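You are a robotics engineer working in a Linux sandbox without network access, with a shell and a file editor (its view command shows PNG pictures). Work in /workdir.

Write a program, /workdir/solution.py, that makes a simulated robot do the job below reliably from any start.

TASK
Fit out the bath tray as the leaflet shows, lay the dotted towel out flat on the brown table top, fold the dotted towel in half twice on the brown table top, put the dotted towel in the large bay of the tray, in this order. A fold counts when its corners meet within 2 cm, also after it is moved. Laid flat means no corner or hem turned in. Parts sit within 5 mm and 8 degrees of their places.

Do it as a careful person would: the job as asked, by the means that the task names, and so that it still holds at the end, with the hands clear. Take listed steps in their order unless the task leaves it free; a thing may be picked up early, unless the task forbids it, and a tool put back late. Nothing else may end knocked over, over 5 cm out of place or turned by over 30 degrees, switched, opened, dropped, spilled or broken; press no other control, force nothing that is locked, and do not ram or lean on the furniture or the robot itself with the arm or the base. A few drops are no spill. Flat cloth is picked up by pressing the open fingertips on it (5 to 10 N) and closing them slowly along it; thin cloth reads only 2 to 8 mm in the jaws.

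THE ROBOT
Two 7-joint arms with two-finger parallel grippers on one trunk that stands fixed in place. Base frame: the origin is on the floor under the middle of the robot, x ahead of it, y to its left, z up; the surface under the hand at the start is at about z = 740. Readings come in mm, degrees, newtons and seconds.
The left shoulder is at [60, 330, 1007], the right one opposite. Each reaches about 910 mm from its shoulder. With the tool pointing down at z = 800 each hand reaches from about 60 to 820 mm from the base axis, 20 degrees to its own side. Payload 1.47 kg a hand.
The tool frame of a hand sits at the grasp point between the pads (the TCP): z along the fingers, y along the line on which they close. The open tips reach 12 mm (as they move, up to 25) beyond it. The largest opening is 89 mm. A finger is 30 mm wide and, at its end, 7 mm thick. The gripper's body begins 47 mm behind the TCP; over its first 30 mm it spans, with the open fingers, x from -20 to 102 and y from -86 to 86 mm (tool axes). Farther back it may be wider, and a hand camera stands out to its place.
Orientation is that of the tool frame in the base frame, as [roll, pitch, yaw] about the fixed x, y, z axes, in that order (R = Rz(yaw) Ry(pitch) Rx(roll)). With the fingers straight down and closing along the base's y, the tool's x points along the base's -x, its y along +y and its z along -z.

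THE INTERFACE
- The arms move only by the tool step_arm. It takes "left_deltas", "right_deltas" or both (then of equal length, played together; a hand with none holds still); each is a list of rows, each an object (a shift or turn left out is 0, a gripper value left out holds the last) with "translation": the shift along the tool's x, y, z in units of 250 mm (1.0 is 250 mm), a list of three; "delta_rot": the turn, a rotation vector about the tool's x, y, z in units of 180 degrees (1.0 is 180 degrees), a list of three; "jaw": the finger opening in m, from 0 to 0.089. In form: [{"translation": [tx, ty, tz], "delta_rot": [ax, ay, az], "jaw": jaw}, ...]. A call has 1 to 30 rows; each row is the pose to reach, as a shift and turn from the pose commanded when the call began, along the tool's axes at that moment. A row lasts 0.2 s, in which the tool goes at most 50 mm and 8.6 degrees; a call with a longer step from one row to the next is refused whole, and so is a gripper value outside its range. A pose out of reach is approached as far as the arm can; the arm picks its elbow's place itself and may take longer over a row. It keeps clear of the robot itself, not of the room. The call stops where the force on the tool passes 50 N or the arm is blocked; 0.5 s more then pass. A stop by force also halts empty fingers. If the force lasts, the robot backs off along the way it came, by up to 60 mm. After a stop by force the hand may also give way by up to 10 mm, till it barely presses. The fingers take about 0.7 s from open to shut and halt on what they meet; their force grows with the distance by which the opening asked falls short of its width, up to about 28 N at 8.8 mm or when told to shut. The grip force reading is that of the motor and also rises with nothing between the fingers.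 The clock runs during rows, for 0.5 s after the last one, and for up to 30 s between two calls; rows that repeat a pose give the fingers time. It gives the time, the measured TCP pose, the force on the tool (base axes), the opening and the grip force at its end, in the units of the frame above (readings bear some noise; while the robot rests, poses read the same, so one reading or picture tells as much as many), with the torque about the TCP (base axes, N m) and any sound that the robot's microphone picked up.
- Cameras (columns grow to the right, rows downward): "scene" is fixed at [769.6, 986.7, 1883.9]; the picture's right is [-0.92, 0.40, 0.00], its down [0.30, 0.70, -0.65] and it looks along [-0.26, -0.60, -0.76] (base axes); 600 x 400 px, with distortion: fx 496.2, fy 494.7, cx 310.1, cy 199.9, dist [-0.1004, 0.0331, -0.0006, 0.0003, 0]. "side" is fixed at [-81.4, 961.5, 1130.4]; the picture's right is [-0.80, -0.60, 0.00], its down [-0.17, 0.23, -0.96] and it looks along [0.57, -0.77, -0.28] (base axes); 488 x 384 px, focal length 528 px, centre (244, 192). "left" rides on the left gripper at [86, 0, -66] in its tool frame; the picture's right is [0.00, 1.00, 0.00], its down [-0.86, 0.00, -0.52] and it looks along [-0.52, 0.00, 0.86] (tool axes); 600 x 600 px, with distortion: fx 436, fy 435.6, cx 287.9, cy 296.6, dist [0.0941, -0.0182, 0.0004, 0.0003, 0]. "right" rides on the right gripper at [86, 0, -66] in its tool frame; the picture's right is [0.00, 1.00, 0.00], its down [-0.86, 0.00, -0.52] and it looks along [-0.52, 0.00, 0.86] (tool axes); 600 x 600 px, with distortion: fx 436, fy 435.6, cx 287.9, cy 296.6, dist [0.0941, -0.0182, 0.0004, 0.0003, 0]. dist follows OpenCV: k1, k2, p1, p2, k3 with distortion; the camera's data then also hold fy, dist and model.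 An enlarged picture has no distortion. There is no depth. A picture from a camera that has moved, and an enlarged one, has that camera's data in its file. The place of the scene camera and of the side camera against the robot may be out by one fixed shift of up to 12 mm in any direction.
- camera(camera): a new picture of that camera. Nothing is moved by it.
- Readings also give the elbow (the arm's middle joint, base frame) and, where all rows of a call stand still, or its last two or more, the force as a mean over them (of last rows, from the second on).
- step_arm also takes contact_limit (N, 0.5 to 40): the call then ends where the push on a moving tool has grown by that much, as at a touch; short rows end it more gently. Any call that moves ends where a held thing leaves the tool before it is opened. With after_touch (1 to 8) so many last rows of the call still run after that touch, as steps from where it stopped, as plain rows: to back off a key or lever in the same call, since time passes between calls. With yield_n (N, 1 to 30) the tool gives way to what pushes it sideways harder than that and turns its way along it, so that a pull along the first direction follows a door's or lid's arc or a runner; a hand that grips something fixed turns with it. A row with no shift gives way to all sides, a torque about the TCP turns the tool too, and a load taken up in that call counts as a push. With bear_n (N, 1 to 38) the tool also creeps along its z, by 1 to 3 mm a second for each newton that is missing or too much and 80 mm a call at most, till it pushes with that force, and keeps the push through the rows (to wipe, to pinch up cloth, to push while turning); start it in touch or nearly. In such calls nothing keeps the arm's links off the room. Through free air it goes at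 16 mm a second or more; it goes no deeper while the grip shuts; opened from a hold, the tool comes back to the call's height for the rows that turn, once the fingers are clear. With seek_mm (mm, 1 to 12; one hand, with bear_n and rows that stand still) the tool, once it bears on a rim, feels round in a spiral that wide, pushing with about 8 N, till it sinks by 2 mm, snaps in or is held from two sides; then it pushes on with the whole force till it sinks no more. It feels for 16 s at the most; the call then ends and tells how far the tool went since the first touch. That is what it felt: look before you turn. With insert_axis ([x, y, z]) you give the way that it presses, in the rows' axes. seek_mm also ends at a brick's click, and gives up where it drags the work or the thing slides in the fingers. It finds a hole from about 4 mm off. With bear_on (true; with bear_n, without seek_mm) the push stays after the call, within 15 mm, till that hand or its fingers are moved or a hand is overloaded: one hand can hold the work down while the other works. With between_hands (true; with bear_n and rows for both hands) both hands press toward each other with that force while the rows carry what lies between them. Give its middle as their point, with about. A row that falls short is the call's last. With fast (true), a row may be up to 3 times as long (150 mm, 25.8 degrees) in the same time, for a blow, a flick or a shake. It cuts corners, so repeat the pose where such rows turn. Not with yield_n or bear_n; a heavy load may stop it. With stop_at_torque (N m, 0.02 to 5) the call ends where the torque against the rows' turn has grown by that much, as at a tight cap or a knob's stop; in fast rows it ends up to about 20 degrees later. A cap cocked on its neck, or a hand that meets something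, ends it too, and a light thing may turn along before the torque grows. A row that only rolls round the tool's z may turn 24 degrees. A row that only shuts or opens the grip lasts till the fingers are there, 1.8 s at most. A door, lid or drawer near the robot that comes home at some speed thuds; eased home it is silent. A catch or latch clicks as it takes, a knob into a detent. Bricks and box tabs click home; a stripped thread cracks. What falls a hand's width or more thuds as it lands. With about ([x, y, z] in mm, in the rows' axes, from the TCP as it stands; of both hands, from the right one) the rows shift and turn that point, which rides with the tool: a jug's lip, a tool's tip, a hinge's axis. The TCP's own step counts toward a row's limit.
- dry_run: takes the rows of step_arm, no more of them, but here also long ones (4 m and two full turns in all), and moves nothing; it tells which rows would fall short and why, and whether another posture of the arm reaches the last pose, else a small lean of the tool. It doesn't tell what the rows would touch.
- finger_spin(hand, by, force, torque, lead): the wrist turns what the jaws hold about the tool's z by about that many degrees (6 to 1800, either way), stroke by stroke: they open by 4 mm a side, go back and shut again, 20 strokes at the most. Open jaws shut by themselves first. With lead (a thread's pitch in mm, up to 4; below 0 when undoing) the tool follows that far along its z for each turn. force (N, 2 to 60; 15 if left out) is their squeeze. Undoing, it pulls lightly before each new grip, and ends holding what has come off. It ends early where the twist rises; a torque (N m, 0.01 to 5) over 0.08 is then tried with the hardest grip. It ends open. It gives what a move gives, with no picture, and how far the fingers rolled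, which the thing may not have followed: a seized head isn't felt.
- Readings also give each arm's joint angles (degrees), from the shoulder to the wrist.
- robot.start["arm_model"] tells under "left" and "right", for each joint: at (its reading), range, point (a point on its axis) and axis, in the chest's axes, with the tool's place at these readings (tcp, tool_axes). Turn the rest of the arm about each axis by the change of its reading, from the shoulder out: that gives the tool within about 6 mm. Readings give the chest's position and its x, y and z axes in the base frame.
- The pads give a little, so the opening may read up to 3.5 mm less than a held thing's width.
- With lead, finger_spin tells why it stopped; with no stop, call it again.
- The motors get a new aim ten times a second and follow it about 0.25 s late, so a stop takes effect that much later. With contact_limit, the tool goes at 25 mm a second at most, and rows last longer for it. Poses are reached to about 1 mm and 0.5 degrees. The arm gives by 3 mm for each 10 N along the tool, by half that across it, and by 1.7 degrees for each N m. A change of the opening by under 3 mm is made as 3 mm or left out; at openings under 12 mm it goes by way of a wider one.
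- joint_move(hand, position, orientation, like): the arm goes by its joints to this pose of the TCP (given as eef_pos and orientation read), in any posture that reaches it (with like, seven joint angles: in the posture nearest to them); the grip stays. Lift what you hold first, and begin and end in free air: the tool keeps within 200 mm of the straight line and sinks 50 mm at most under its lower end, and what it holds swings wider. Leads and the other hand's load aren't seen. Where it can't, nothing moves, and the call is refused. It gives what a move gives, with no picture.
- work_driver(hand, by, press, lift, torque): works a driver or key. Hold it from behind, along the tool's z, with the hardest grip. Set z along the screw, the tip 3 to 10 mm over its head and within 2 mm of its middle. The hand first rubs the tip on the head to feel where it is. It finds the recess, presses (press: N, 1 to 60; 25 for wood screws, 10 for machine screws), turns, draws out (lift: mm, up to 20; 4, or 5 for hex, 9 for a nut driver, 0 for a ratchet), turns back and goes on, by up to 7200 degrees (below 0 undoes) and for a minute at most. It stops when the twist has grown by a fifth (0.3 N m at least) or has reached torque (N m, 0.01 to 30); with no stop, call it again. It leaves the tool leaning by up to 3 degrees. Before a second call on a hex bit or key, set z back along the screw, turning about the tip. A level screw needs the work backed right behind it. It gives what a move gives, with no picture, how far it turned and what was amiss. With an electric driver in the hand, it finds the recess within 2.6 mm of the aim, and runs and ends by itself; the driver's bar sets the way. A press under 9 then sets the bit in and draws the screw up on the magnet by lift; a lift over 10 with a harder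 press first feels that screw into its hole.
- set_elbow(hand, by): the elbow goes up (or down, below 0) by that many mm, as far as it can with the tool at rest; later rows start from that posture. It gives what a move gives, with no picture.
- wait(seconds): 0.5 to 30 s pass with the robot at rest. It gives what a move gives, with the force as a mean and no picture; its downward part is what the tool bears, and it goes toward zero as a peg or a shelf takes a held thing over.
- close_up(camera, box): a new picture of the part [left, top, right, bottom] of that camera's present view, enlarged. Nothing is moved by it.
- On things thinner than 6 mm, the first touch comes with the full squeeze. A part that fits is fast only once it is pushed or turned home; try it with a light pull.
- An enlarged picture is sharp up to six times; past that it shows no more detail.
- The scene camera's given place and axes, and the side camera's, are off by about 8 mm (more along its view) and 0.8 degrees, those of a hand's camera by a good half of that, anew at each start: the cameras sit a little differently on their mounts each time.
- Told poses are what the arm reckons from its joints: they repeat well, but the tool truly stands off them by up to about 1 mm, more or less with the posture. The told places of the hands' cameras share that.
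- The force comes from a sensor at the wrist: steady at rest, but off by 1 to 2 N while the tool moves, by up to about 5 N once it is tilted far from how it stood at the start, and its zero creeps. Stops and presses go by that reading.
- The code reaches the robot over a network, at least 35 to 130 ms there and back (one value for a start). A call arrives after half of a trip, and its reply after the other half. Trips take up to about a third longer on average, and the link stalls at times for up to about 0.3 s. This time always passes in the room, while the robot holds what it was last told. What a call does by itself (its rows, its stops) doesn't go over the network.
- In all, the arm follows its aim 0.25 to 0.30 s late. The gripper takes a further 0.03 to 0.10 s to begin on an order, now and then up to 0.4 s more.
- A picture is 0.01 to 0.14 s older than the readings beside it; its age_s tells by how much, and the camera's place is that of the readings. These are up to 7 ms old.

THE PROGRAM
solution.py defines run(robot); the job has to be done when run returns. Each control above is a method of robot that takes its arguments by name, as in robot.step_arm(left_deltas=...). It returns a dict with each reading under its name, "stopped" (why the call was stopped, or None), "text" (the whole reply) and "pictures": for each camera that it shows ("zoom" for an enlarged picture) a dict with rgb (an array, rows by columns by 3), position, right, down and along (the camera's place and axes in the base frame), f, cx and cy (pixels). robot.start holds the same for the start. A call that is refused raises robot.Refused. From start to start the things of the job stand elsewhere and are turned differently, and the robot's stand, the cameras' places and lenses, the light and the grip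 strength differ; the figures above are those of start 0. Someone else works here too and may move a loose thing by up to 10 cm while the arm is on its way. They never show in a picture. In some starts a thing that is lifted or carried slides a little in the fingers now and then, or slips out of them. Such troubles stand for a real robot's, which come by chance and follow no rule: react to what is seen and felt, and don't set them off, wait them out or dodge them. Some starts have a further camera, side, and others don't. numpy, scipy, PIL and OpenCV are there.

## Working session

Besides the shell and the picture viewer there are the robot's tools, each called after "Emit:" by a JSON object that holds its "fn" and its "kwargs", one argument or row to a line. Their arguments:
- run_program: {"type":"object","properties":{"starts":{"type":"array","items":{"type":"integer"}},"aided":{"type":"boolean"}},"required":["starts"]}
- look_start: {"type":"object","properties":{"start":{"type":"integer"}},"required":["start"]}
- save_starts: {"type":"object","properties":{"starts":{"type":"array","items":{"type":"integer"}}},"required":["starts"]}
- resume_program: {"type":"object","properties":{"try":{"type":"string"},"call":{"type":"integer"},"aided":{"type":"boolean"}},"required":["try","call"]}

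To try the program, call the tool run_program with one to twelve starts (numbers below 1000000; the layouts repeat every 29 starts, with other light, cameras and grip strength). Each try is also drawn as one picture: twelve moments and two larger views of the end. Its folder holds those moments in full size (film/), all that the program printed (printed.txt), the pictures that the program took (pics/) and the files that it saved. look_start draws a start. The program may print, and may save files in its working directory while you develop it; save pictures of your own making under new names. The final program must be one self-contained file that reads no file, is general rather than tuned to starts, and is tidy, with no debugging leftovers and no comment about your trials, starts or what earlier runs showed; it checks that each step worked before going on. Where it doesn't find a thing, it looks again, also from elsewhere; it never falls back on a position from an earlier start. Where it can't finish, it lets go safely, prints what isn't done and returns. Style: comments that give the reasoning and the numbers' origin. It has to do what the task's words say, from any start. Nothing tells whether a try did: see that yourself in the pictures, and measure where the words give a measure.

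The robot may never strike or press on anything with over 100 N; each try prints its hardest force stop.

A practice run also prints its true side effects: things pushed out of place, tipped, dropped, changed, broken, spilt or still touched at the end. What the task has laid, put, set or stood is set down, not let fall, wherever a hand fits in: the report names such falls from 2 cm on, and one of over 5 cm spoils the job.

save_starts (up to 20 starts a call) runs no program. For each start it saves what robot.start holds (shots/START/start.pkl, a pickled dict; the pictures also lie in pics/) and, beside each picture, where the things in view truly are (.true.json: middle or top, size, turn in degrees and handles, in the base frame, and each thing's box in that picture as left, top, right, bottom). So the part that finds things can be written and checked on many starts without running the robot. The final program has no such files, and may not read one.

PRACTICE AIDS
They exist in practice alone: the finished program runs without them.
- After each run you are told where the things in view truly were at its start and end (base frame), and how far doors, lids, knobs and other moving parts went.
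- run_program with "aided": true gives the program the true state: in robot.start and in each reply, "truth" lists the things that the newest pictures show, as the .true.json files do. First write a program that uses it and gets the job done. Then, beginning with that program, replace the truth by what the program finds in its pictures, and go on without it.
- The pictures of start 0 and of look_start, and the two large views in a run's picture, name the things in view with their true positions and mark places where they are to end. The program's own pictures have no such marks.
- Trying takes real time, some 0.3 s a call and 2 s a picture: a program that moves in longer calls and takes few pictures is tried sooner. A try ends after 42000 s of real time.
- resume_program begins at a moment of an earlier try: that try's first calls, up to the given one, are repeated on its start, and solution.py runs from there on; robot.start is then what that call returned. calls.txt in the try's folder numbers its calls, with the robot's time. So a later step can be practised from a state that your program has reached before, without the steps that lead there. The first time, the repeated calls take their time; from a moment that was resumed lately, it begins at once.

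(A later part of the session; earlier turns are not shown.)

View /tmp/v/a.png

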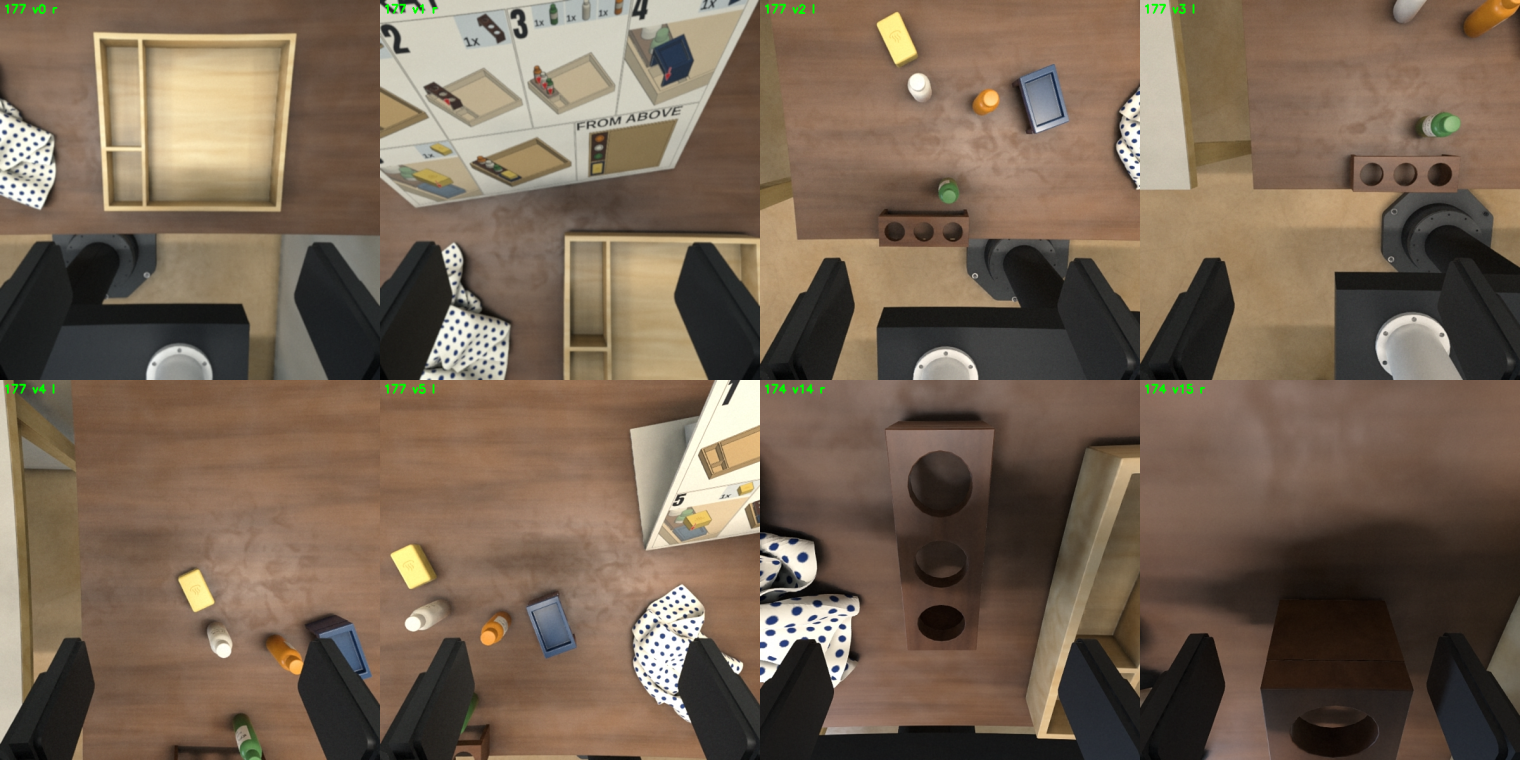

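```bash
cd /workdir; wc -l src/*.py; ls runs | tail -15; cat tools/dg.sh; cat exp/b1.py
```

```text
   232 src/a_rig.py
   165 src/b_models.py
   249 src/c_vision.py
   112 src/d_scene.py
   379 src/e_cell.py
   364 src/f_parts.py
   174 src/g_cloth.py
   344 src/h_towel.py
   473 src/i_fold.py
    17 src/z_run.py
  2509 total
035_start161
035_start167
035_start171
036_start174
036_start176
036_start177
036_start183
036_start184
036_start190
036_start198
036_start200
036_start204
036_start207
036_start220
036_start224
#!/bin/sh
# dg.sh RUN [extra regex]
sed -n '/ROOM/,$p' /workdir/runs/$1/log.txt | grep -E "PEEK (laid|ironed)|TOP|Trying|> (slide|iron|fold |stow)|STRETCH|Not done|passed its limit|blocked${2:+|$2}" | sed 's/tips.*//; s/ s1.00 f1.0//g; s/frame .* sides/sides/; s/ [0-9]*s [0-9]*r\]/]/; s/<<run_path.*//; s/ open [0-9.]* top/ top/; s/ {.turn.*//; s/ {.yaw.*} sides/ sides/; s/\],\[/|/g; s/> iron .*>}/> iron/; s/> slide.*/> slide/; s/> fold .*/> fold/; s/PEEK //; s/view/v/' | cut -c1-150


_frun = Folder.run
def frun(self, *a):
    global SWING, OFFSET
    k = STARTS.index(START); SWING, OFFSET = k % 2, 22 * (k // 2 % 2); print('SWING', SWING, 'OFFSET', OFFSET); return _frun(self, *a)
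Folder.run = frun
_carry = Folder.carry
def carry(self, ways, step=30):
    if step < 33: self.cell.look(list(ways)[0]); print('PEEK held', _tw())
    _carry(self, ways, step)
    if step < 40: self.cell.look(list(ways)[0]); print('PEEK laid', _tw())
Folder.carry = carry
_let_go = Folder.let_go
def let_go(self, hand, *a):
    _let_go(self, hand, *a)
    if len(a) > 1 and not self.holds: self.cell.look(hand); print('PEEK let', hand, _tw())
Folder.let_go = let_go
_true_up = Folder.true_up
def true_up(self, cloth, insets, top):
    print('  tops', [c for c in cloth.corners() if c.score > 0.8]); return _true_up(self, cloth, insets, top)
Folder.true_up = true_up
STARTS = [174, 176, 177, 183, 184, 190, 198, 200, 204, 207, 220, 224]
LIMIT = 9600
```

```bash
cd /workdir; cat src/i_fold.py
```

```text
# ---------------------------------------------------------------------------------------------
# Spreading, folding and stowing the towel
# ---------------------------------------------------------------------------------------------

# A fold's arc: how far along and how high, as shares of the whole way, and the angle at which
# the side hem then leaves the jaws. It stays under the half circle, so that it pulls nothing.
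ARC = np.array([(0.15, 0.19, 45), (0.32, 0.36, 75), (0.5, 0.45, 100), (0.72, 0.32, 130),
                (0.9, 0.14, 160), (1, 0, 180)])
TRAIL_ANGLES = (90, 100, 130, 165, 180)
HANDS = ('right', 'left')       # in the order of a frame's corners


def trail(end, forward, drop, drag):
    """Points for the fingertips that lay down cloth which hangs `drop` below them.

    Its lower end lands while the hand is already moving on, so it trails and is not tucked under.
    """
    marks = ((drop + drag + 25, drop + 35), (0.8 * drop + 0.9 * drag, 0.8 * drop),
             (0.42 * drop + 0.6 * drag, 0.38 * drop), (30 + 0.2 * drag, 27), (0, 7))
    return [at_height(end - back * forward, TABLE + height) for back, height in marks]


def corner_way(hand, heading, points, edges):
    """Poses through these points, from this heading on, with the tool's x along the edges."""
    way = []
    for point, edge in zip(points, edges):
        down = unit(edge * edge[2] - UP)
        pose = pose_from(point, np.array([edge, np.cross(down, edge), down]).T, heading)
        heading = pose[3]
        way.append(tip_pose(hand, point, heading, pose[4:]))
    return way


def pad_edges(across, forward, angles, tilt=0.7):
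    """How the pads' lower edge has to run for a held corner to stay smooth: at 45 to both hems.

    One hem goes `across` to the other hand; the other leaves at these angles from `forward`,
    downward at 90 and backward at 180. A shorter `forward` or a lesser tilt spares the wrist.
    """
    return unit([[*across - cos * forward, tilt * sin] for cos, sin in toward(angles)])


def mirrored(tip, target):
    """A tip as it lies once it is folded over onto the target."""
    forward = unit(target - tip.place)
    return Tip(target, tip.inward - 2 * forward * (tip.inward @ forward))


def fold_way(pinch, other, target, floor, tilt):
    """Poses that take a pinch over the arc, with a hem spanned from it to the other pinch."""
    tip = pinch.tip
    start, end = tip.bite(pinch.bite), mirrored(tip, target).bite(pinch.bite)
    forward, across = unit(end - start), other.tip.place - tip.place
    across = unit(across - forward * (across @ forward))
    points = at_height(start + ARC[:, :1] * (end - start), floor + 7 + ARC[:, 1] * norm(end - start))
    slant = (tip.inward @ across) / (tip.inward @ forward)      # 1 at a corner, 0 square on a hem
    edges = pad_edges(across, slant * forward, ARC[:, 2], slant * tilt)
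    facing = np.sign(tool_axes(pinch.pose)[:2, 0] @ across)
    return corner_way(pinch.hand, pinch.pose[3], points, facing * edges)


def later_pinches(right, left):
    """Hand, tip, facing and layers of the pinches that follow the first fold.

    They are at the strip's left corners, next to its crease there, and in the middle of its
    right end. The crease stands up as a loop and so seems displaced; the near corners tell
    where it is.
    """
    along, across = toward(angle_of(right - left) + np.array([0, 90]))
    return (('right', Tip(left, along + across), 1, 2),
            ('left', Tip(left + 140 * across - 6 * along, along), -1, 2),
            ('right', Tip(right + SHORT / 4 * across, -along), 1, 4))


def by_hands(frame, wanted):
    """These corners of the frame, the near and then the far ones, each by the hand on its side."""
    for pair in sorted({k // 2 for k in wanted}):
        yield {HANDS[k % 2]: frame[k] for k in wanted if k // 2 == pair}


class Folder(ClothHands):
    """Each step looks first, does one thing, and gives the step that is to follow.

    The towel is laid out beside the tray with its long hems across. Its far half is folded
    toward the robot and then its left half to the right, so that all corners end near right.
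    """

    def __init__(self, cell):
        super().__init__(cell)
        self.shunned = []       # places where pinching has led nowhere
        self.kept = []          # pinches that were kept from one laying down to the next
        self.touch_ups = []     # what has been tried since the towel was last laid or folded
        self.retry = None       # the step to go on with after a trouble
        self.corner = self.find_room()

    def tray_side(self):
        return self.cell.things[TRAY].skin[:, 1].max()

    def find_room(self):
        """Where the flat towel's far right corner had best be, for the hands to do both folds."""
        nearest = np.array([self.cell.table_edge + SHORT, self.tray_side()])
        points = self.cell.obstacles()[::2]
        tree = cKDTree(points[points[:, 2] < TABLE + 30, :2])

        def room(corner):
            near_right, near_left, far_right, far_left = map(
                Tip, corner + grid((-SHORT, 0), (0, LONG)), toward([45, -45, 135, 225]))
            far_right.place[0] -= 10        # it can be slid away from the leaflet
            pinches = [Pinch('right', near_right, -1), Pinch('left', near_left, 1),
                       Pinch('right', far_right, 1), Pinch('left', far_left, -1),
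                       Pinch('left', Tip(corner - (SHORT / 2 + 22) * AHEAD, LEFTWARD), 1)]
            pinches += [Pinch(*each) for each in later_pinches(near_right.place, near_left.place)]
            towel = corner + grid(np.linspace(-SHORT, 0, 30), np.linspace(0, LONG, 30))
            gaps = [clearance(pinch.pose, pinch.opening, points) for pinch in pinches]
            gaps += [505 - spare_reach(pinch.hand, pinch.pose) for pinch in pinches]
            gaps += [2 * (corner[0] - nearest[0]), 2 * tree.query(towel)[0].min()]
            strain = sum(pinch.strain for pinch in pinches)
            return -np.exp(-np.array(gaps) / 10).sum() - strain / 15 - corner[0] / 80

        return max(nearest + grid(range(5, 110, 6), range(45, 200, 10)), key=room)

    # Spreading ---------------------------------------------------------------------------------

    def promise(self, pinch):
        tried = sum(norm(place - pinch.tip.place) < 40 for place in self.shunned)
        return pinch.tip.score - 0.4 * tried

    def merit(self, pair):
        """How much two pinches promise: most do two true corners with a long hem between them."""
        left, right = (self.cell.pose(pinch.hand) if pinch.hand in self.holds else pinch.pose
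                       for pinch in pair)
        line = (left - right)[:2]
        swing = wrap(angle_of(line) - 90)
        if norm(line) < 170 or abs(swing) > 120:
            return -np.inf
        merit = min(norm(line), 300) / 600 - abs(swing) / 900 - 0.8 * (norm(line) > LONG + 10)
        for pinch in pair:
            if pinch.hand not in self.holds:
                tip, to_other = pinch.tip, -SIDE[pinch.hand] * unit(line)
                merit += self.promise(pinch)
                if tip.hems is not None:
                    merit += (tip.hems @ to_other > 0.85) @ [0.5, -0.3]
                # Turning to the hang should not wind the cloth round.
                twist = wrap(angle_of(tip.inward) - angle_of(to_other))
                merit -= abs(pinch.pose[3] - 180 * SIDE[pinch.hand] - swing - twist) / 600
        return merit

    def choose(self, tips):
        """Pinches for the empty hands; a single one if no two hands can take it at once."""
        options = {}
        for hand in SIDE:
            pinches = (Pinch(hand, tip, facing) for tip in tips for facing in (1, -1))
            options[hand] = ([self.holds[hand]] if hand in self.holds
                             else list(filter(self.can_pinch, pinches)))
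        best = max(itertools.product(*options.values()), key=self.merit, default=None)
        if best and self.merit(best) > -1:
            # The near one first: it can then lean out from under the other's forearm.
            return sorted((pinch for pinch in best if pinch.hand not in self.holds),
                          key=lambda pinch: pinch.pose[0])
        singles = options['left'] + options['right']
        if self.holds or not singles:
            raise Trouble('the towel offers no place to take it by')
        return [max(singles, key=self.promise)]

    def stretch(self):
        """Hang the towel between the hands and part them till it is taut; gives the span."""
        cell = self.cell
        poses = {hand: cell.pose(hand) for hand in SIDE}
        left, right = (fingertips(pose) for pose in poses.values())
        apart, swing = norm((left - right)[:2]), wrap(angle_of(left - right) - 90)
        span = min(apart - 10, 330)
        start, top = (left + right) / 2, at_height(self.corner + [-260, LONG / 2], TABLE + 330)
        ways = {hand: [] for hand in SIDE}
        for share, rise in ((0, 0.25), (0.25, 0.65), (0.5, 0.9), (0.75, 1), (1, 1)):
            middle = start + (top - start) * [share, share, rise]
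            half = toward(90 + (1 - share) * swing) * (apart + rise * (span - apart)) / 2
            for hand, pose in poses.items():
                heading = pose[3] + share * (180 * SIDE[hand] - pose[3])
                ways[hand].append(tip_pose(hand, middle + [*SIDE[hand] * half, 0], heading))
        self.carry(kept_apart(ways), 45)
        cell.glide({hand: shifted(way[-1], [0, SIDE[hand] * (440 - span) / 2, 0])
                    for hand, way in ways.items()}, step=5, contact_limit=2.5)
        return norm(fingertips(cell.pose('left')) - fingertips(cell.pose('right')))

    def lay(self, span, drop, drag, facings=None):
        """Go from the hang down and ahead to where the far hem is to lie."""
        def ways(hand, shift):
            side = SIDE[hand]
            end = self.corner + shift + [-0.7 * BITE, 0.7 * BITE + span * (side > 0)]
            # Dragging draws the near hem out; the hands keep 180 from the robot's middle.
            points = trail(end, AHEAD, drop, min(drag, end[0] - drop - 205))
            for swing, lean in itertools.product((1, 0.6), (0, 12, 24)):    # away from the leaflet
                edges = np.eye(3)[[0] * len(points)]
                if facings:
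                    edges = facings[hand] * pad_edges(-side * LEFTWARD, swing * AHEAD, TRAIL_ANGLES)
                way = corner_way(hand, 180 * side, points, edges)
                way[2:] = [tip_pose(hand, point, pose[3], pose[4:] + lean * AHEAD)
                           for point, pose in zip(points[2:], way[2:])]
                if self.is_clear(hand, way, 14):
                    yield way

        shifts = ([0, 0], [-8, 10], [10, -10], [-16, 25], [30, 0], [-30, 45], [-45, 70])
        plans = ({hand: next(ways(hand, shift), None) for hand in SIDE} for shift in shifts)
        self.carry(self.first_clear(plan for plan in plans if all(plan.values())), 35)

    def lay_open(self, span):
        """Lay it by a diagonal or a short hem, so that its other two corners lie open.

        By a diagonal, the half that hung toward the robot ends on top. The hand whose long hem
        runs along that half keeps its hold, and the other is to take that hem's far end.
        """
        keeper, drop = 'right', LONG - 25
        if span > LONG - 50:
            keeper, drop = min(HANDS, key=lambda hand: self.holds[hand].long_side), 245
        self.lay(span - 10, drop, min(self.corner[0] - self.cell.table_edge - drop - 50, 30))
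        pinch, freed = self.holds[keeper], [OTHER[keeper]]
        if pinch.tip.hems is None and span < 430 or self.kept.count(pinch) == 2:
            freed.append(keeper)
        self.kept.append(pinch)
        self.shunned = [self.cell.place(freed[0])[:2]]
        for hand in freed:
            self.let_go(hand, SIDE[hand] * LEFTWARD)

    def draw_out(self, hand):
        """Lift the towel with one hand, and lay it down at its full length along the table."""
        cell = self.cell
        if self.holds.pop(OTHER[hand], None):
            cell.grip(OPEN, OTHER[hand])
        cell.park(OTHER[hand])
        pose, outward = cell.pose(hand), SIDE[hand] * LEFTWARD
        roll = np.clip(wrist_roll(hand, pose), -150, 150)

        def with_roll(point):
            heading = angle_of(point - shoulder(hand)) + SIDE[hand] * (180 + roll)
            return tip_pose(hand, point, heading)

        end = np.array([self.corner[0] - 190, self.tray_side() + 330]) + 235 * outward
        ways = self.first_clear({hand: list(map(with_roll, trail(end, outward, 390, drag)))}
                                for drag in (20, -50, -110))
        cell.travel(hand, with_roll(at_height(fingertips(pose), TABLE + 430)))
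        self.carry(ways, 45)
        self.centre = end - 210 * outward
        self.let_go(hand, outward)

    def put_down(self):
        """Leave the towel to the hand that more surely has a corner."""
        self.draw_out(max(self.holds, key=lambda hand: self.holds[hand].tip.score))

    def spread(self, corners=()):
        """Take the towel by two points and lay it down anew; the span tells which they were."""
        cell = self.cell
        tips = [Tip(corner.bite(max(corner.missing - 3, 0)), corner.inward) for corner in corners]
        pinches = self.choose(tips or self.overview().tips())
        self.shunned += [pinch.tip.place for pinch in pinches]
        self.take(*pinches)
        self.shunned, self.touch_ups = [], []
        self.centre = self.corner + [-SHORT / 2, LONG / 2]
        facings = {hand: pinch.long_side or np.sign(
            cell.axes(hand)[:, 0] @ (cell.place(OTHER[hand]) - cell.place(hand)))
            for hand, pinch in self.holds.items()}
        span = self.stretch() if len(self.holds) == 2 else 0
        # Between the jaws a short hem spans about 270, a long one 360 and a diagonal 440.
        if 320 < span < 400:
            self.lay(span - 1, SHORT - 0.7 * BITE, 100, facings)
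            for hand, side in SIDE.items():
                self.let_go(hand, unit(AHEAD + side * LEFTWARD))
            return self.smooth
        if span > 235:
            self.lay_open(span)
        else:
            self.put_down()
        return self.spread

    def smooth(self):
        """See to the corners and pull out wrinkles; fold the towel once it lies flat."""
        cloth, done = self.overview(), self.touch_ups
        frame = cloth.frame()
        near = np.array([corner.place for corner in frame[:2]])
        turned_in = [k for k in range(4) if frame[k].missing > 7.5]
        slacks = [SHORT, SHORT, LONG, LONG] - cloth.sides()
        if slacks.max() > 50 or cloth.area < 0.88 * LONG * SHORT:
            return self.unfold if cloth.measures(SHORT / 2, LONG) else self.spread
        if turned_in and all(done.count(k) < 2 for k in turned_in):
            done += turned_in
            for corners in by_hands(frame, turned_in):
                self.iron(corners, depth=np.clip(40 + 2 * max(
                    corner.missing for corner in corners.values()), 55, 95))
        elif turned_in or slacks[:2].max() > 18 or cloth.area < 0.95 * LONG * SHORT:
            # What strokes don't bring out is tucked under; taken by its near hem, it turns over.
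            return self.spread(frame[:2])
        elif slacks[2:].max() > 10 and done.count('tug') < 3:
            done.append('tug')
            right, left = frame[:2] if slacks[2] > slacks[3] else frame[2:]
            # 10 mm past taut and back, so that the cloth does not snap back.
            pulls = np.outer(slacks[2:].max() + [10, 3], unit(left.place - right.place)) / 2
            self.slide({'right': right, 'left': left}, {'right': -pulls, 'left': pulls})
        elif not all(self.can_pinch(self.fitting(*each, 2), 2) for each in later_pinches(*near)):
            strays = self.corner + grid([-SHORT], (0, LONG)) - near
            if 'shift' in done or norm(strays).max() > 35:
                return self.spread(frame[:2])
            done.append('shift')
            self.slide(dict(zip(HANDS, frame)), dict(zip(HANDS, strays[:, None])))
        else:
            # The lower half gives way by some 5 mm, and a corner that falls short can be seen
            # and put right, while one that overshoots hides its mate.
            pinches = [Pinch('right', frame[2], 1), Pinch('left', frame[3], -1)]
            return self.fold(pinches, near + [9, -4], self.fold_again)
        return self.smooth

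    # Folding -----------------------------------------------------------------------------------

    def made_room_for(self, pinch):
        """A single corner that lies too close to the leaflet is first slid toward the robot."""
        hand, tip = pinch.hand, pinch.tip
        if pinch.layers == 1 and not self.can_pinch(pinch):
            for back in np.outer(range(10, 61, 5), AHEAD):
                moved = Pinch(hand, Tip(tip.place - back, tip.inward), pinch.facing)
                if self.can_pinch(moved, 4):
                    self.slide({hand: tip}, {hand: [-back - 6 * AHEAD, -back - 3 * AHEAD]})
                    return moved
        return pinch

    def fold(self, pinches, targets, following):
        """Take an end by two places and lay them over onto the same two of the other end."""
        layers = pinches[0].layers
        floor = TABLE + layers * LAYER
        ways = self.first_clear({pinch.hand: fold_way(pinch, other, target, floor, tilt)
                                 for pinch, other, target in zip(pinches, pinches[::-1], targets)}
                                for tilt in (0.7 / layers, 0.3 / layers, 0))
        self.take(*map(self.made_room_for, pinches))
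        self.carry(ways)
        self.centre = self.centre + (targets[0] - pinches[0].tip.place) / 4
        self.retry, self.touch_ups = following, []
        ends = {pinch.hand: mirrored(pinch.tip, target) for pinch, target in zip(pinches, targets)}
        for pinch in pinches[::-1]:
            self.let_go(pinch.hand, -ends[pinch.hand].inward, floor, SWING * (pinch.bite - 12))
        self.iron(ends, floor + layers * LAYER, pinches[0].bite + 28)
        return following

    def true_up(self, cloth, insets, top):
        """Bring the top layer's corners onto those beneath; tells if anything was done.

        By hand, `insets` gives a corner of the frame and how far inside it the top one is wanted.
        """
        frame, done = cloth.frame(), self.touch_ups
        found = [corner for corner in cloth.corners() if corner.score > 0.9]
        corners, shifts = {}, {}
        for hand, (k, inset) in insets.items():
            wanted = Tip(frame[k].bite(inset), frame[k].inward)
            near = [corner for corner in found if corner.inward @ wanted.inward > 0.9
                    and norm(corner.place - wanted.place) < 60]
            if not near and hand not in done:
                done.append(hand)
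                self.iron({hand: frame[k]}, top, 90)
                return True
            corners[hand] = min(near, key=lambda corner: norm(corner.place - wanted.place),
                                default=wanted)
            shifts[hand] = [wanted.place - corners[hand].place]
        if norm(list(shifts.values())).max() < 7 or done.count('slide') == 2:
            return False
        done.append('slide')
        self.slide(corners, shifts, top)
        return True

    def fold_again(self):
        """Fold the strip's left end over: its two corners in one hand, its crease in the other."""
        top = TABLE + 2 * LAYER
        cloth = self.overview(440, top)
        if not cloth.measures(SHORT / 2, LONG):
            return self.unfold
        # At the left the lower layer is to go round the outside of the next fold.
        if self.true_up(cloth, {'right': (0, 2), 'left': (1, 8)}, top):
            return self.fold_again
        right, left = (corner.place for corner in cloth.frame()[:2])
        along, across = toward(angle_of(right - left) + np.array([0, 90]))
        pinches = [self.fitting(*each) for each in later_pinches(right, left)[:2]]
        return self.fold(pinches, [right - 3 * along, right + 145 * across + 3 * along], self.stow)

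    def unfold(self):
        """A pinch with both fingers on the cloth takes the top layer alone; the rest falls open."""
        frame = self.overview(440).frame()
        pinches = [Pinch('right', Tip(corner.bite(depth), corner.inward, free=0), facing, 2)
                   for depth in (30, 60) for corner in frame for facing in (-1, 1)]
        self.take(next(filter(self.can_pinch, pinches), pinches[0]))
        self.put_down()
        return self.spread

    def stow(self):
        """Take all layers at the open end, and trail it into the bay over the tray's far wall."""
        cell, top = self.cell, TABLE + 4 * LAYER
        cloth = self.overview(340, top)
        if not cloth.measures(SHORT / 2, LONG / 2):
            return self.unfold
        if self.true_up(cloth, {'right': (0, 3)}, top):
            return self.stow
        cell.view_tray()
        tray, hem = cell.things[TRAY], cloth.middle(0, 2)
        hem.place += OFFSET * toward(angle_of(hem.inward) + 90)
        floor = tray.world(BAY_FLOOR + [0, OFFSET, 0])
        pinch = self.fitting('right', hem, 1, 4)
        skew = wrap(angle_of(pinch.tip.inward) - angle_of(hem.inward))
        way = [tip_pose('right', at_height(hem.bite(depth), TABLE + height), pinch.pose[3])
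               for depth, height in ((80, 110), (130, 200), (130, 300))]
        marks = ((150, 295), (155, 180), (90, 145), (10, 80), (-30, 35), (pinch.bite - 108, 14))
        heading = wrap(tray.yaw) - 270 + skew
        way += [tip_pose('right', floor + tray.axes @ [ahead, 0, height], heading)
                for ahead, height in marks]
        ways = self.first_clear([{'right': way}])
        self.take(pinch)
        self.carry(ways)
        self.centre, self.retry, self.touch_ups = floor[:2], self.inspect, []
        self.let_go('right', -toward(tray.yaw + skew), floor[2] + 3 * LAYER, 24 * SWING)
        end = Tip(tray.world(BAY_FLOOR - [103, -OFFSET, 0])[:2], tray.axes[:2, 0])
        self.iron({'right': end}, floor[2] + 4 * LAYER, 90)
        return self.inspect

    def inspect(self):
        """The packet has to lie whole within the bay, with its corners (near left) together."""
        tray = self.cell.things[TRAY]
        top = tray.world(BAY_FLOOR)[2] + 4 * LAYER
        cloth = self.overview(400, top)
        beyond = abs(tray.local(at_height(cloth.outline, top)) - BAY_FLOOR)[:, :2] - BAY_SIZE / 2
        if beyond.max() > 15 or not cloth.measures(LONG / 2, SHORT / 2):
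            return self.unfold
        return self.inspect if self.true_up(cloth, {'right': (1, 3)}, top) else None

    def recover(self):
        """Let go of what lies on the table, lay down what still hangs, and draw back."""
        cell = self.cell
        self.holds = {hand: pinch for hand, pinch in self.holds.items() if self.has_cloth(hand)}
        with contextlib.suppress(*TROUBLES):
            for hand in SIDE:
                if cell.place(hand)[2] < TABLE + 80:
                    self.holds.pop(hand, None)
                    cell.grip(30, hand)
                    cell.glide({hand: lifted_to(cell.pose(hand), TABLE + 150)})
            if self.holds:
                self.put_down()
            for hand in SIDE:
                cell.park(hand)
        if not self.holds:
            with contextlib.suppress(Trouble):
                cell.straighten()

    def run(self):
        """Go from step to step; if one keeps leading nowhere, shake the towel out and begin anew.

        Tells if the towel is stowed. One pass takes some 15 steps, so there is room for three.
        """
        step, repeats = self.spread, 0
        self.recover()
        for _ in range(45):
            self.retry = step
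            try:
                following = step()
            except TROUBLES as trouble:
                print(f'Trying again: {trouble}.')
                following, repeats = self.retry, repeats + 3
                self.recover()
            if following is None:
                return True
            repeats = repeats + 1 if following == step else 0
            if repeats >= 10:
                following, repeats = self.spread if step == self.unfold else self.unfold, 0
            step = following
        self.recover()
        return False


SWING = 1
OFFSET = 0
```

```bash
cd /workdir; cat src/h_towel.py
```

```text
# ---------------------------------------------------------------------------------------------
# Handling cloth
# ---------------------------------------------------------------------------------------------

LAYER = 1.9             # the cloth's thickness, as the fingertips feel it
BITE = 36.0             # how far in from a corner the inner finger comes down
SKEWS = (0, 10, -10, 20, -20)
AHEAD, LEFTWARD = np.eye(2)


def fingertips(pose):
    """The middle of the shut fingers' ends (30 by 14), at the height of their lowest edge."""
    axes = tool_axes(pose)
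    return pose[:3] + axes[:, 2] * tip_length(0) - UP * (abs(axes[2, :2]) @ [15, 7])


def tip_pose(hand, point, heading, lean=(0, 0), kept=np.zeros(2)):
    """The pose with the shut fingertips at this point, turned and leant as the arm needs it.

    Its lean in the direction `kept` is not lessened for that.
    """
    pose = np.array([*point, heading, *lean], float)
    roll, outward = wrist_roll(hand, pose), unit(pose[:2] - shoulder(hand)[:2])
    pose[3] += SIDE[hand] * (np.clip(roll, -158, 158) - roll)
    for _ in range(40):
        pose[:3] += point - fingertips(pose)
        spare = spare_reach(hand, pose)
        if 7 < spare < 500:
            break
        change = outward * np.sign(100 - spare)
        pose[4:] += unit(change - min(change @ kept, 0) * kept)
    return pose


def pad_end(pose, opening, side):
    """The lower edge of the pad that stands to this side."""
    axes = tool_axes(pose)
    return pose[:3] + axes @ [0, np.sign(axes[:2, 1] @ side) * opening / 2, tip_length(opening)]


def arms_meet(poses, margin=0):
    """Seen from above, a wrist has to stay 130 from the other forearm, and the hands 8 apart."""
    wrists = {hand: (pose[:3] - 247 * tool_axes(pose)[:, 2])[:2] for hand, pose in poses.items()}
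    arms = min(norm(np.linspace(wrists[hand], shoulder(hand)[:2]) - wrists[OTHER[hand]]).min()
               for hand in SIDE)
    hands = clearance(poses['left'], 30, np.vstack(hand_parts(poses['right'], 30)), floor=False)
    return min(arms - 130, hands - 8) < margin


def lean_apart(poses, hands):
    """Lean these hands to their own sides, about their fingertips, till the arms are clear."""
    poses = dict(poses)
    for hand in list(hands) * 14:
        pose = poses[hand]
        if -SIDE[hand] * pose[5] > 34 or not arms_meet(poses):
            break
        poses[hand] = tip_pose(hand, fingertips(pose), pose[3], pose[4:] - [0, 3 * SIDE[hand]])
    return poses


def kept_apart(ways):
    """The same ways, with the hands leaning apart wherever two come close."""
    if len(ways) == 1:
        return ways
    stages = [lean_apart(zip(ways, poses), SIDE) for poses in zip(*ways.values())]
    return {hand: [stage[hand] for stage in stages] for hand in ways}


class Pinch:
    """A hand's way to take cloth, with the jaws closing along the tip's inward way.

    The inner finger comes down `bite` in from the edge and stays, while the outer one sweeps
    the edge up to it. `facing` is the side to which the hand's camera looks.
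    """

    def __init__(self, hand, tip, facing, layers=1):
        self.hand, self.tip, self.facing, self.layers = hand, tip, facing, layers
        self.bite = BITE + 8 * (layers - 1)     # the outer layers have farther to go round
        self.opening = self.bite + 10
        shut, wide = at_height([tip.bite(self.bite), tip.bite(self.bite / 2 - 5)], TABLE)
        heading = in_range(hand, [*wide, angle_of(tip.inward) + 90 * facing, 0, 0])[3]
        self.hover = tip_pose(hand, wide + 140 * UP, heading)
        self.inward, lean = toward(self.hover[3] - 90 * facing), 0
        for point, opening in ((shut, 0), (wide, self.opening)):
            straddle = self.straddle(layers * LAYER - 1, opening)
            lean = tip_pose(hand, point, heading, lean + straddle, self.inward)[4:] - straddle
        self.pose = tip_pose(hand, wide, heading, lean, self.inward)
        self.strain = norm(self.pose[4:])
        # Lifting straight up would drag the towel along.
        self.lifted = tip_pose(hand, shut + [*12 * self.inward, 24], heading)
        # On which side of the jaws, along the tool's x, a true corner's long hem comes out.
        self.long_side = 0 if tip.hems is None else -np.sign(toward(self.pose[3]) @ tip.hems[0])

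    def straddle(self, step, opening):
        """The lean that has the outer finger on the table and the inner one a step higher."""
        return np.degrees(step / (max(opening, 0.3 * self.opening) + 7)) * self.inward


class ClothHands:
    """Looks at the towel, takes it, carries it and lets go of it."""

    def __init__(self, cell):
        self.cell = cell
        self.centre = None      # about where the towel is
        self.outline = None     # as the last overview showed it
        self.holds = {}         # by hand: the pinch with which it has the towel

    # Looking -----------------------------------------------------------------------------------

    def find(self):
        cell = self.cell
        for lookouts in (LOOKOUTS, MORE_LOOKOUTS):
            if len(cell.heap) == 0:
                cell.note_heap([view for hand in SIDE for view in cell.scan(hand, lookouts)])
        if len(cell.heap) == 0:
            raise Trouble('the towel was not found')
        self.centre, cell.heap = np.median(cell.heap, 0)[:2], np.empty((0, 3))

    def overview(self, height=520, top=TABLE + LAYER):
        """See the whole towel from above, with a hand that holds nothing."""
        cell = self.cell
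        if self.centre is None:
            self.find()
        far_right = self.centre[1] < max(-180, cell.things[TRAY].centre[1] + 143)
        hand = 'right' if 'left' in self.holds or far_right and not self.holds else 'left'
        if OTHER[hand] not in self.holds:
            cell.park(OTHER[hand])
        for _ in range(3):
            # Aimed short of the middle, as the fingers fill the picture's lowest third.
            point = at_height(self.centre - 0.22 * height * AHEAD, TABLE)
            view = cell.look_at(hand, point, height, 180, 10)
            cloth = Cloth(view, self.centre, 330, top + 1, cell.hand_parts(OTHER[hand]))
            if cloth.area < 5000:
                self.centre = None
                raise Trouble('the towel is no longer where it was')
            last, self.centre, self.outline = self.centre, cloth.box().mean(0), cloth.outline
            if self.holds or not cloth.cut.any() or norm(self.centre - last) < 15:
                break
        return cloth

    def aim(self, pinch, leeway):
        """Go over the place and look again; a single corner is measured anew from there."""
        cell, hand, tip = self.cell, pinch.hand, pinch.tip
        self.make_room(hand, pinch.pose, pinch.hover)
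        cell.travel(hand, pinch.hover, OPEN)
        cloth = Cloth(cell.look(hand), tip.place, 110, covers=cell.hand_parts(OTHER[hand]))
        for seen in cloth.tips() if pinch.layers == 1 else ():
            shift = norm(seen.place - tip.place)
            if shift < leeway and seen.inward @ tip.inward > 0.6:
                aimed = Pinch(hand, seen, pinch.facing)
                better = seen.hems is not None or tip.hems is None or shift > 10
                return aimed if better and self.can_pinch(aimed) else pinch
        near = cloth.outline[~cloth.cut & (norm(cloth.outline - tip.place) < 70)]
        if len(near) == 0 or np.quantile(cKDTree(self.outline).query(near)[0], 0.6) > leeway / 2:
            raise Trouble('the towel has moved')
        return pinch

    # Taking and letting go ---------------------------------------------------------------------

    def is_clear(self, hand, way, opening):
        points = self.cell.obstacles()
        return (all(reachable(hand, pose) for pose in way)
                and all(clearance(pose, opening, points) > 2 for pose in way[::-1]))

    def first_clear(self, plans, opening=10):
        for ways in map(kept_apart, plans):
            if all(self.is_clear(hand, way, opening) for hand, way in ways.items()):
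                return ways
        raise Trouble('there is no room to lay the towel')

    def can_pinch(self, pinch, margin=0):
        """Leant by more than 10 degrees, a pad's far end stands 5 mm off the cloth."""
        opening = pinch.opening + 2 * (pinch.layers - 1 + margin)
        return (pinch.strain + margin < 10.5 and pinch.pose[0] > self.cell.table_edge
                and self.is_clear(pinch.hand, [pinch.hover, pinch.pose], opening))

    def fitting(self, hand, tip, facing, layers, margin=0):
        """The pinch at this tip, a little askew if there is no room for it otherwise."""
        tips = [Tip(tip.place, toward(angle_of(tip.inward) + skew)) for skew in SKEWS]
        pinches = [Pinch(hand, each, facing, layers) for each in tips]
        return next((pinch for pinch in pinches if self.can_pinch(pinch, margin)), pinches[0])

    def make_room(self, hand, *way):
        """Get the other hand out of the way of these poses: it parks, or leans if it has cloth."""
        cell, other = self.cell, OTHER[hand]
        for pose in way:
            poses = {hand: pose, other: cell.pose(other)}
            if other in self.holds and arms_meet(poses):
                leant = lean_apart(poses, [other])[other]
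                cell.move(self.first_clear({other: [shifted(leant, rise * UP)]}
                                           for rise in (0, 20, 40)))
            elif other not in self.holds and arms_meet(poses, 35):
                cell.park(other)

    def touch(self, hand, pose, opening, height):
        """Feel down toward a pose from that far above; gives it as it is at the first touch."""
        cell = self.cell
        cell.move({hand: shifted(pose, height * UP)}, opening=opening)
        cell.glide({hand: shifted(pose, -5 * UP)}, step=4, contact_limit=3)
        return lifted_to(pose, cell.place(hand)[2] + 0.3 * max(cell.force(hand)[2], 0))

    def close_on(self, pinch):
        """Press the open fingertips down, shut them slowly and lift what they have."""
        cell, hand, widest = self.cell, pinch.hand, pinch.opening
        self.make_room(hand, pinch.pose, pinch.lifted)
        pose = self.touch(hand, pinch.pose, widest, 20 if pinch.tip.score > 0.6 else 45)
        anchor = pad_end(pose, widest, pinch.inward)
        gap = np.clip(pad_end(pose, widest, -pinch.inward)[2] - TABLE - 1, 0, 9) * pinch.tip.free

        def standing(opening):
            leant = pose + [0, 0, 0, 0, *pinch.straddle(gap, opening)]
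            return shifted(leant, anchor - pad_end(leant, opening, pinch.inward))

        if gap > LAYER:
            anchor = pad_end(self.touch(hand, standing(widest), widest, 6), widest, pinch.inward)
        openings = np.r_[widest, np.linspace(widest, 0, int(widest / 6) + 2), 0, 0]
        # Arm and pads give 0.45 mm a newton, so 3.5 mm past the first touch press with 8 N. The
        # fingers are a row late, and a row that moved them alone would wait for them.
        path = [shifted(standing(opening), (0.4 * (row % 2) - 3.7) * UP)
                for row, opening in enumerate([widest, *openings[:-1]])]
        cell.play({hand: path}, openings)
        cell.glide({hand: pinch.lifted}, step=15)
        if self.has_cloth(hand):
            self.holds[hand] = pinch

    def has_cloth(self, hand):
        return 1.0 < self.cell.opening(hand) < 22

    def take(self, *pinches):
        """Pinch with one hand after the other; one that misses looks and tries again."""
        if not all(map(self.can_pinch, pinches)):
            raise Trouble('the hands cannot take the towel where it lies')
        for pinch in pinches:
            for leeway in (25, 50, 50):
                if pinch.hand not in self.holds:
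                    self.close_on(self.aim(pinch, leeway))
            if pinch.hand not in self.holds:
                raise Trouble(f'the {pinch.hand} hand does not get hold of the towel')

    def carry(self, ways, step=30):
        self.cell.move(ways, step=step)
        if not all(map(self.has_cloth, self.holds)):
            raise Trouble('the towel slipped out')

    def let_go(self, hand, outward, floor=TABLE, reach=24):
        """Open, and lay the end that stood in the jaws over outward, as the cloth keeps a bend.

        The inner finger stays at first, then swings round the bend so as not to drag, and pats
        the end down at `reach` from there.
        """
        cell, pose = self.cell, self.cell.pose(hand)
        root = at_height(fingertips(pose), floor)
        openings = np.array([10, 20, 30, 30])
        marks = [(0, 7), *zip(openings / 2, [8] * 4), (15, 18),
                 *zip(15 + reach * np.array([0.6, 0.9, 1]), (18, 10, 0))]
        points = [root + [*out * outward, rise] for out, rise in marks]
        # Close to the leaflet the hand leans away from it, and at worst leaves the swing out.
        way = self.first_clear(({hand: [tip_pose(hand, point, pose[3], (lean, 0))
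                                        for point in points[:count]]}
                                for count in (9 if reach else 6, 6) for lean in (0, 10, 20, 30)),
                               30)[hand]
        self.make_room(hand, way[0])
        if norm(pose - way[0]) > 4:
            cell.glide({hand: way[0]})
        cell.play({hand: way[1:5]}, openings)
        self.holds.pop(hand, None)
        if way[6:]:
            cell.glide({hand: way[5:]}, step=6, contact_limit=5)
        cell.move({hand: [backed_off(cell.pose(hand), 40), backed_off(way[3], 100)]})

    # Smoothing ---------------------------------------------------------------------------------

    def iron(self, edges, top=TABLE + LAYER, depth=55):
        """Flatten what is curled or turned over at these hands' edges, whose top is that high.

        It is a pinch played backward: the inner finger holds the cloth down `depth` in, while
        the outer one skims outward, rising a little to lift a hook over, and pats the very edge.
        """
        cell = self.cell
        ahead = np.r_[depth - 20, depth - 20, np.linspace(depth - 20, 2, int(depth / 8)), 2, 2, 2]
        openings = depth - 7 - ahead        # the finger's end is 7 thick
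        heights = np.interp(ahead, (2, 11, 23, 40), (2, 5, 3.5, 3))
        heights[-2:] = -4

        def way(hand, edge, facing, tilt):
            pin = at_height(edge.bite(depth), top - 2.5)
            heading = in_range(hand, [*pin, angle_of(edge.inward) + 90 * facing, 0, 0])[3]
            upright = tip_pose(hand, at_height(edge.bite(depth / 2), top), heading,
                               tilt * toward(heading))
            poses = []
            for opening, height in zip(np.r_[openings[0], openings[:-1]], np.r_[3, heights[:-1]]):
                lean = min((height + 1) / (opening + 7), 0.14)
                pose = upright.copy()
                pose[4:] -= (np.degrees(lean) + upright[4:] @ edge.inward) * edge.inward
                lift = 7 * max(lean, 0) + 15 * abs(tool_axes(pose)[2, 0])
                poses.append(shifted(pose, pin + lift * UP - pad_end(pose, opening, edge.inward)))
            return [shifted(poses[0], 7 * UP), *poses, shifted(poses[-1], 15 * UP)]

        ways = {}
        for skew, (hand, edge) in itertools.product(SKEWS, edges.items()):
            if hand in ways:
                continue
            edge = Tip(edge.place, toward(angle_of(edge.inward) + skew))
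            options = [way(hand, edge, facing, tilt) for tilt in (0, 8, -8) for facing in (1, -1)]
            heading = cell.pose(hand)[3]
            for each in sorted(options, key=lambda way: 20 * norm(way[-1][4:])
                               + abs(way[0][3] - heading)):
                if self.is_clear(hand, [each[0], each[-2]], depth - 9):
                    ways.setdefault(hand, each)
        together = len(ways) == 2 and not arms_meet({hand: way[0] for hand, way in ways.items()})
        for group in [ways] if together else [{hand: ways[hand]} for hand in ways]:
            for hand, poses in group.items():
                self.make_room(hand, poses[0])
                cell.travel(hand, shifted(poses[0], 45 * UP), openings[0])
            cell.move({hand: poses[0] for hand, poses in group.items()}, step=25)
            cell.play(group, np.r_[openings[0], openings, openings[-1]])
            cell.move({hand: shifted(poses[-1], 80 * UP) for hand, poses in group.items()})

    def point_at(self, hand, corner, top):
        """Bring the shut fingers over the cloth inside a corner; gives the pose that is on it."""
        cell, point = self.cell, at_height(corner.bite(34), top)
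        for spin, lean in itertools.product((90, 135, 45, 0), (0, 12, 24)):
            headings = [in_range(hand, [*point, heading, 0, 0])[3]
                        for heading in angle_of(corner.inward) + spin + np.array([0, 180])]
            for heading in sorted(headings, key=lambda heading: abs(heading - cell.pose(hand)[3])):
                pose = tip_pose(hand, point, heading, -lean * corner.inward)
                if self.is_clear(hand, [pose], 25):
                    self.make_room(hand, pose)
                    cell.travel(hand, shifted(pose, 60 * UP), 0)
                    return pose
        raise Trouble(f'the {hand} hand cannot get at a corner')

    def slide(self, corners, shifts, top=TABLE + LAYER):
        """Press these hands' fingertips on near corners, and take the top layer through shifts."""
        cell, ways = self.cell, {}
        for hand, corner in corners.items():
            pose = self.touch(hand, self.point_at(hand, corner, top - 2), 0, 18)
            marks = np.repeat([(0, 0), *shifts[hand]], 2, 0)    # 2 mm past the touch are 4 N
            ways[hand] = [shifted(pose, [*shift, -2]) for shift in marks]
            ways[hand].append(shifted(ways[hand][-1], 16 * UP))
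        cell.move(ways, step=9)
        cell.move({hand: shifted(way[-1], 75 * UP) for hand, way in ways.items()})
```

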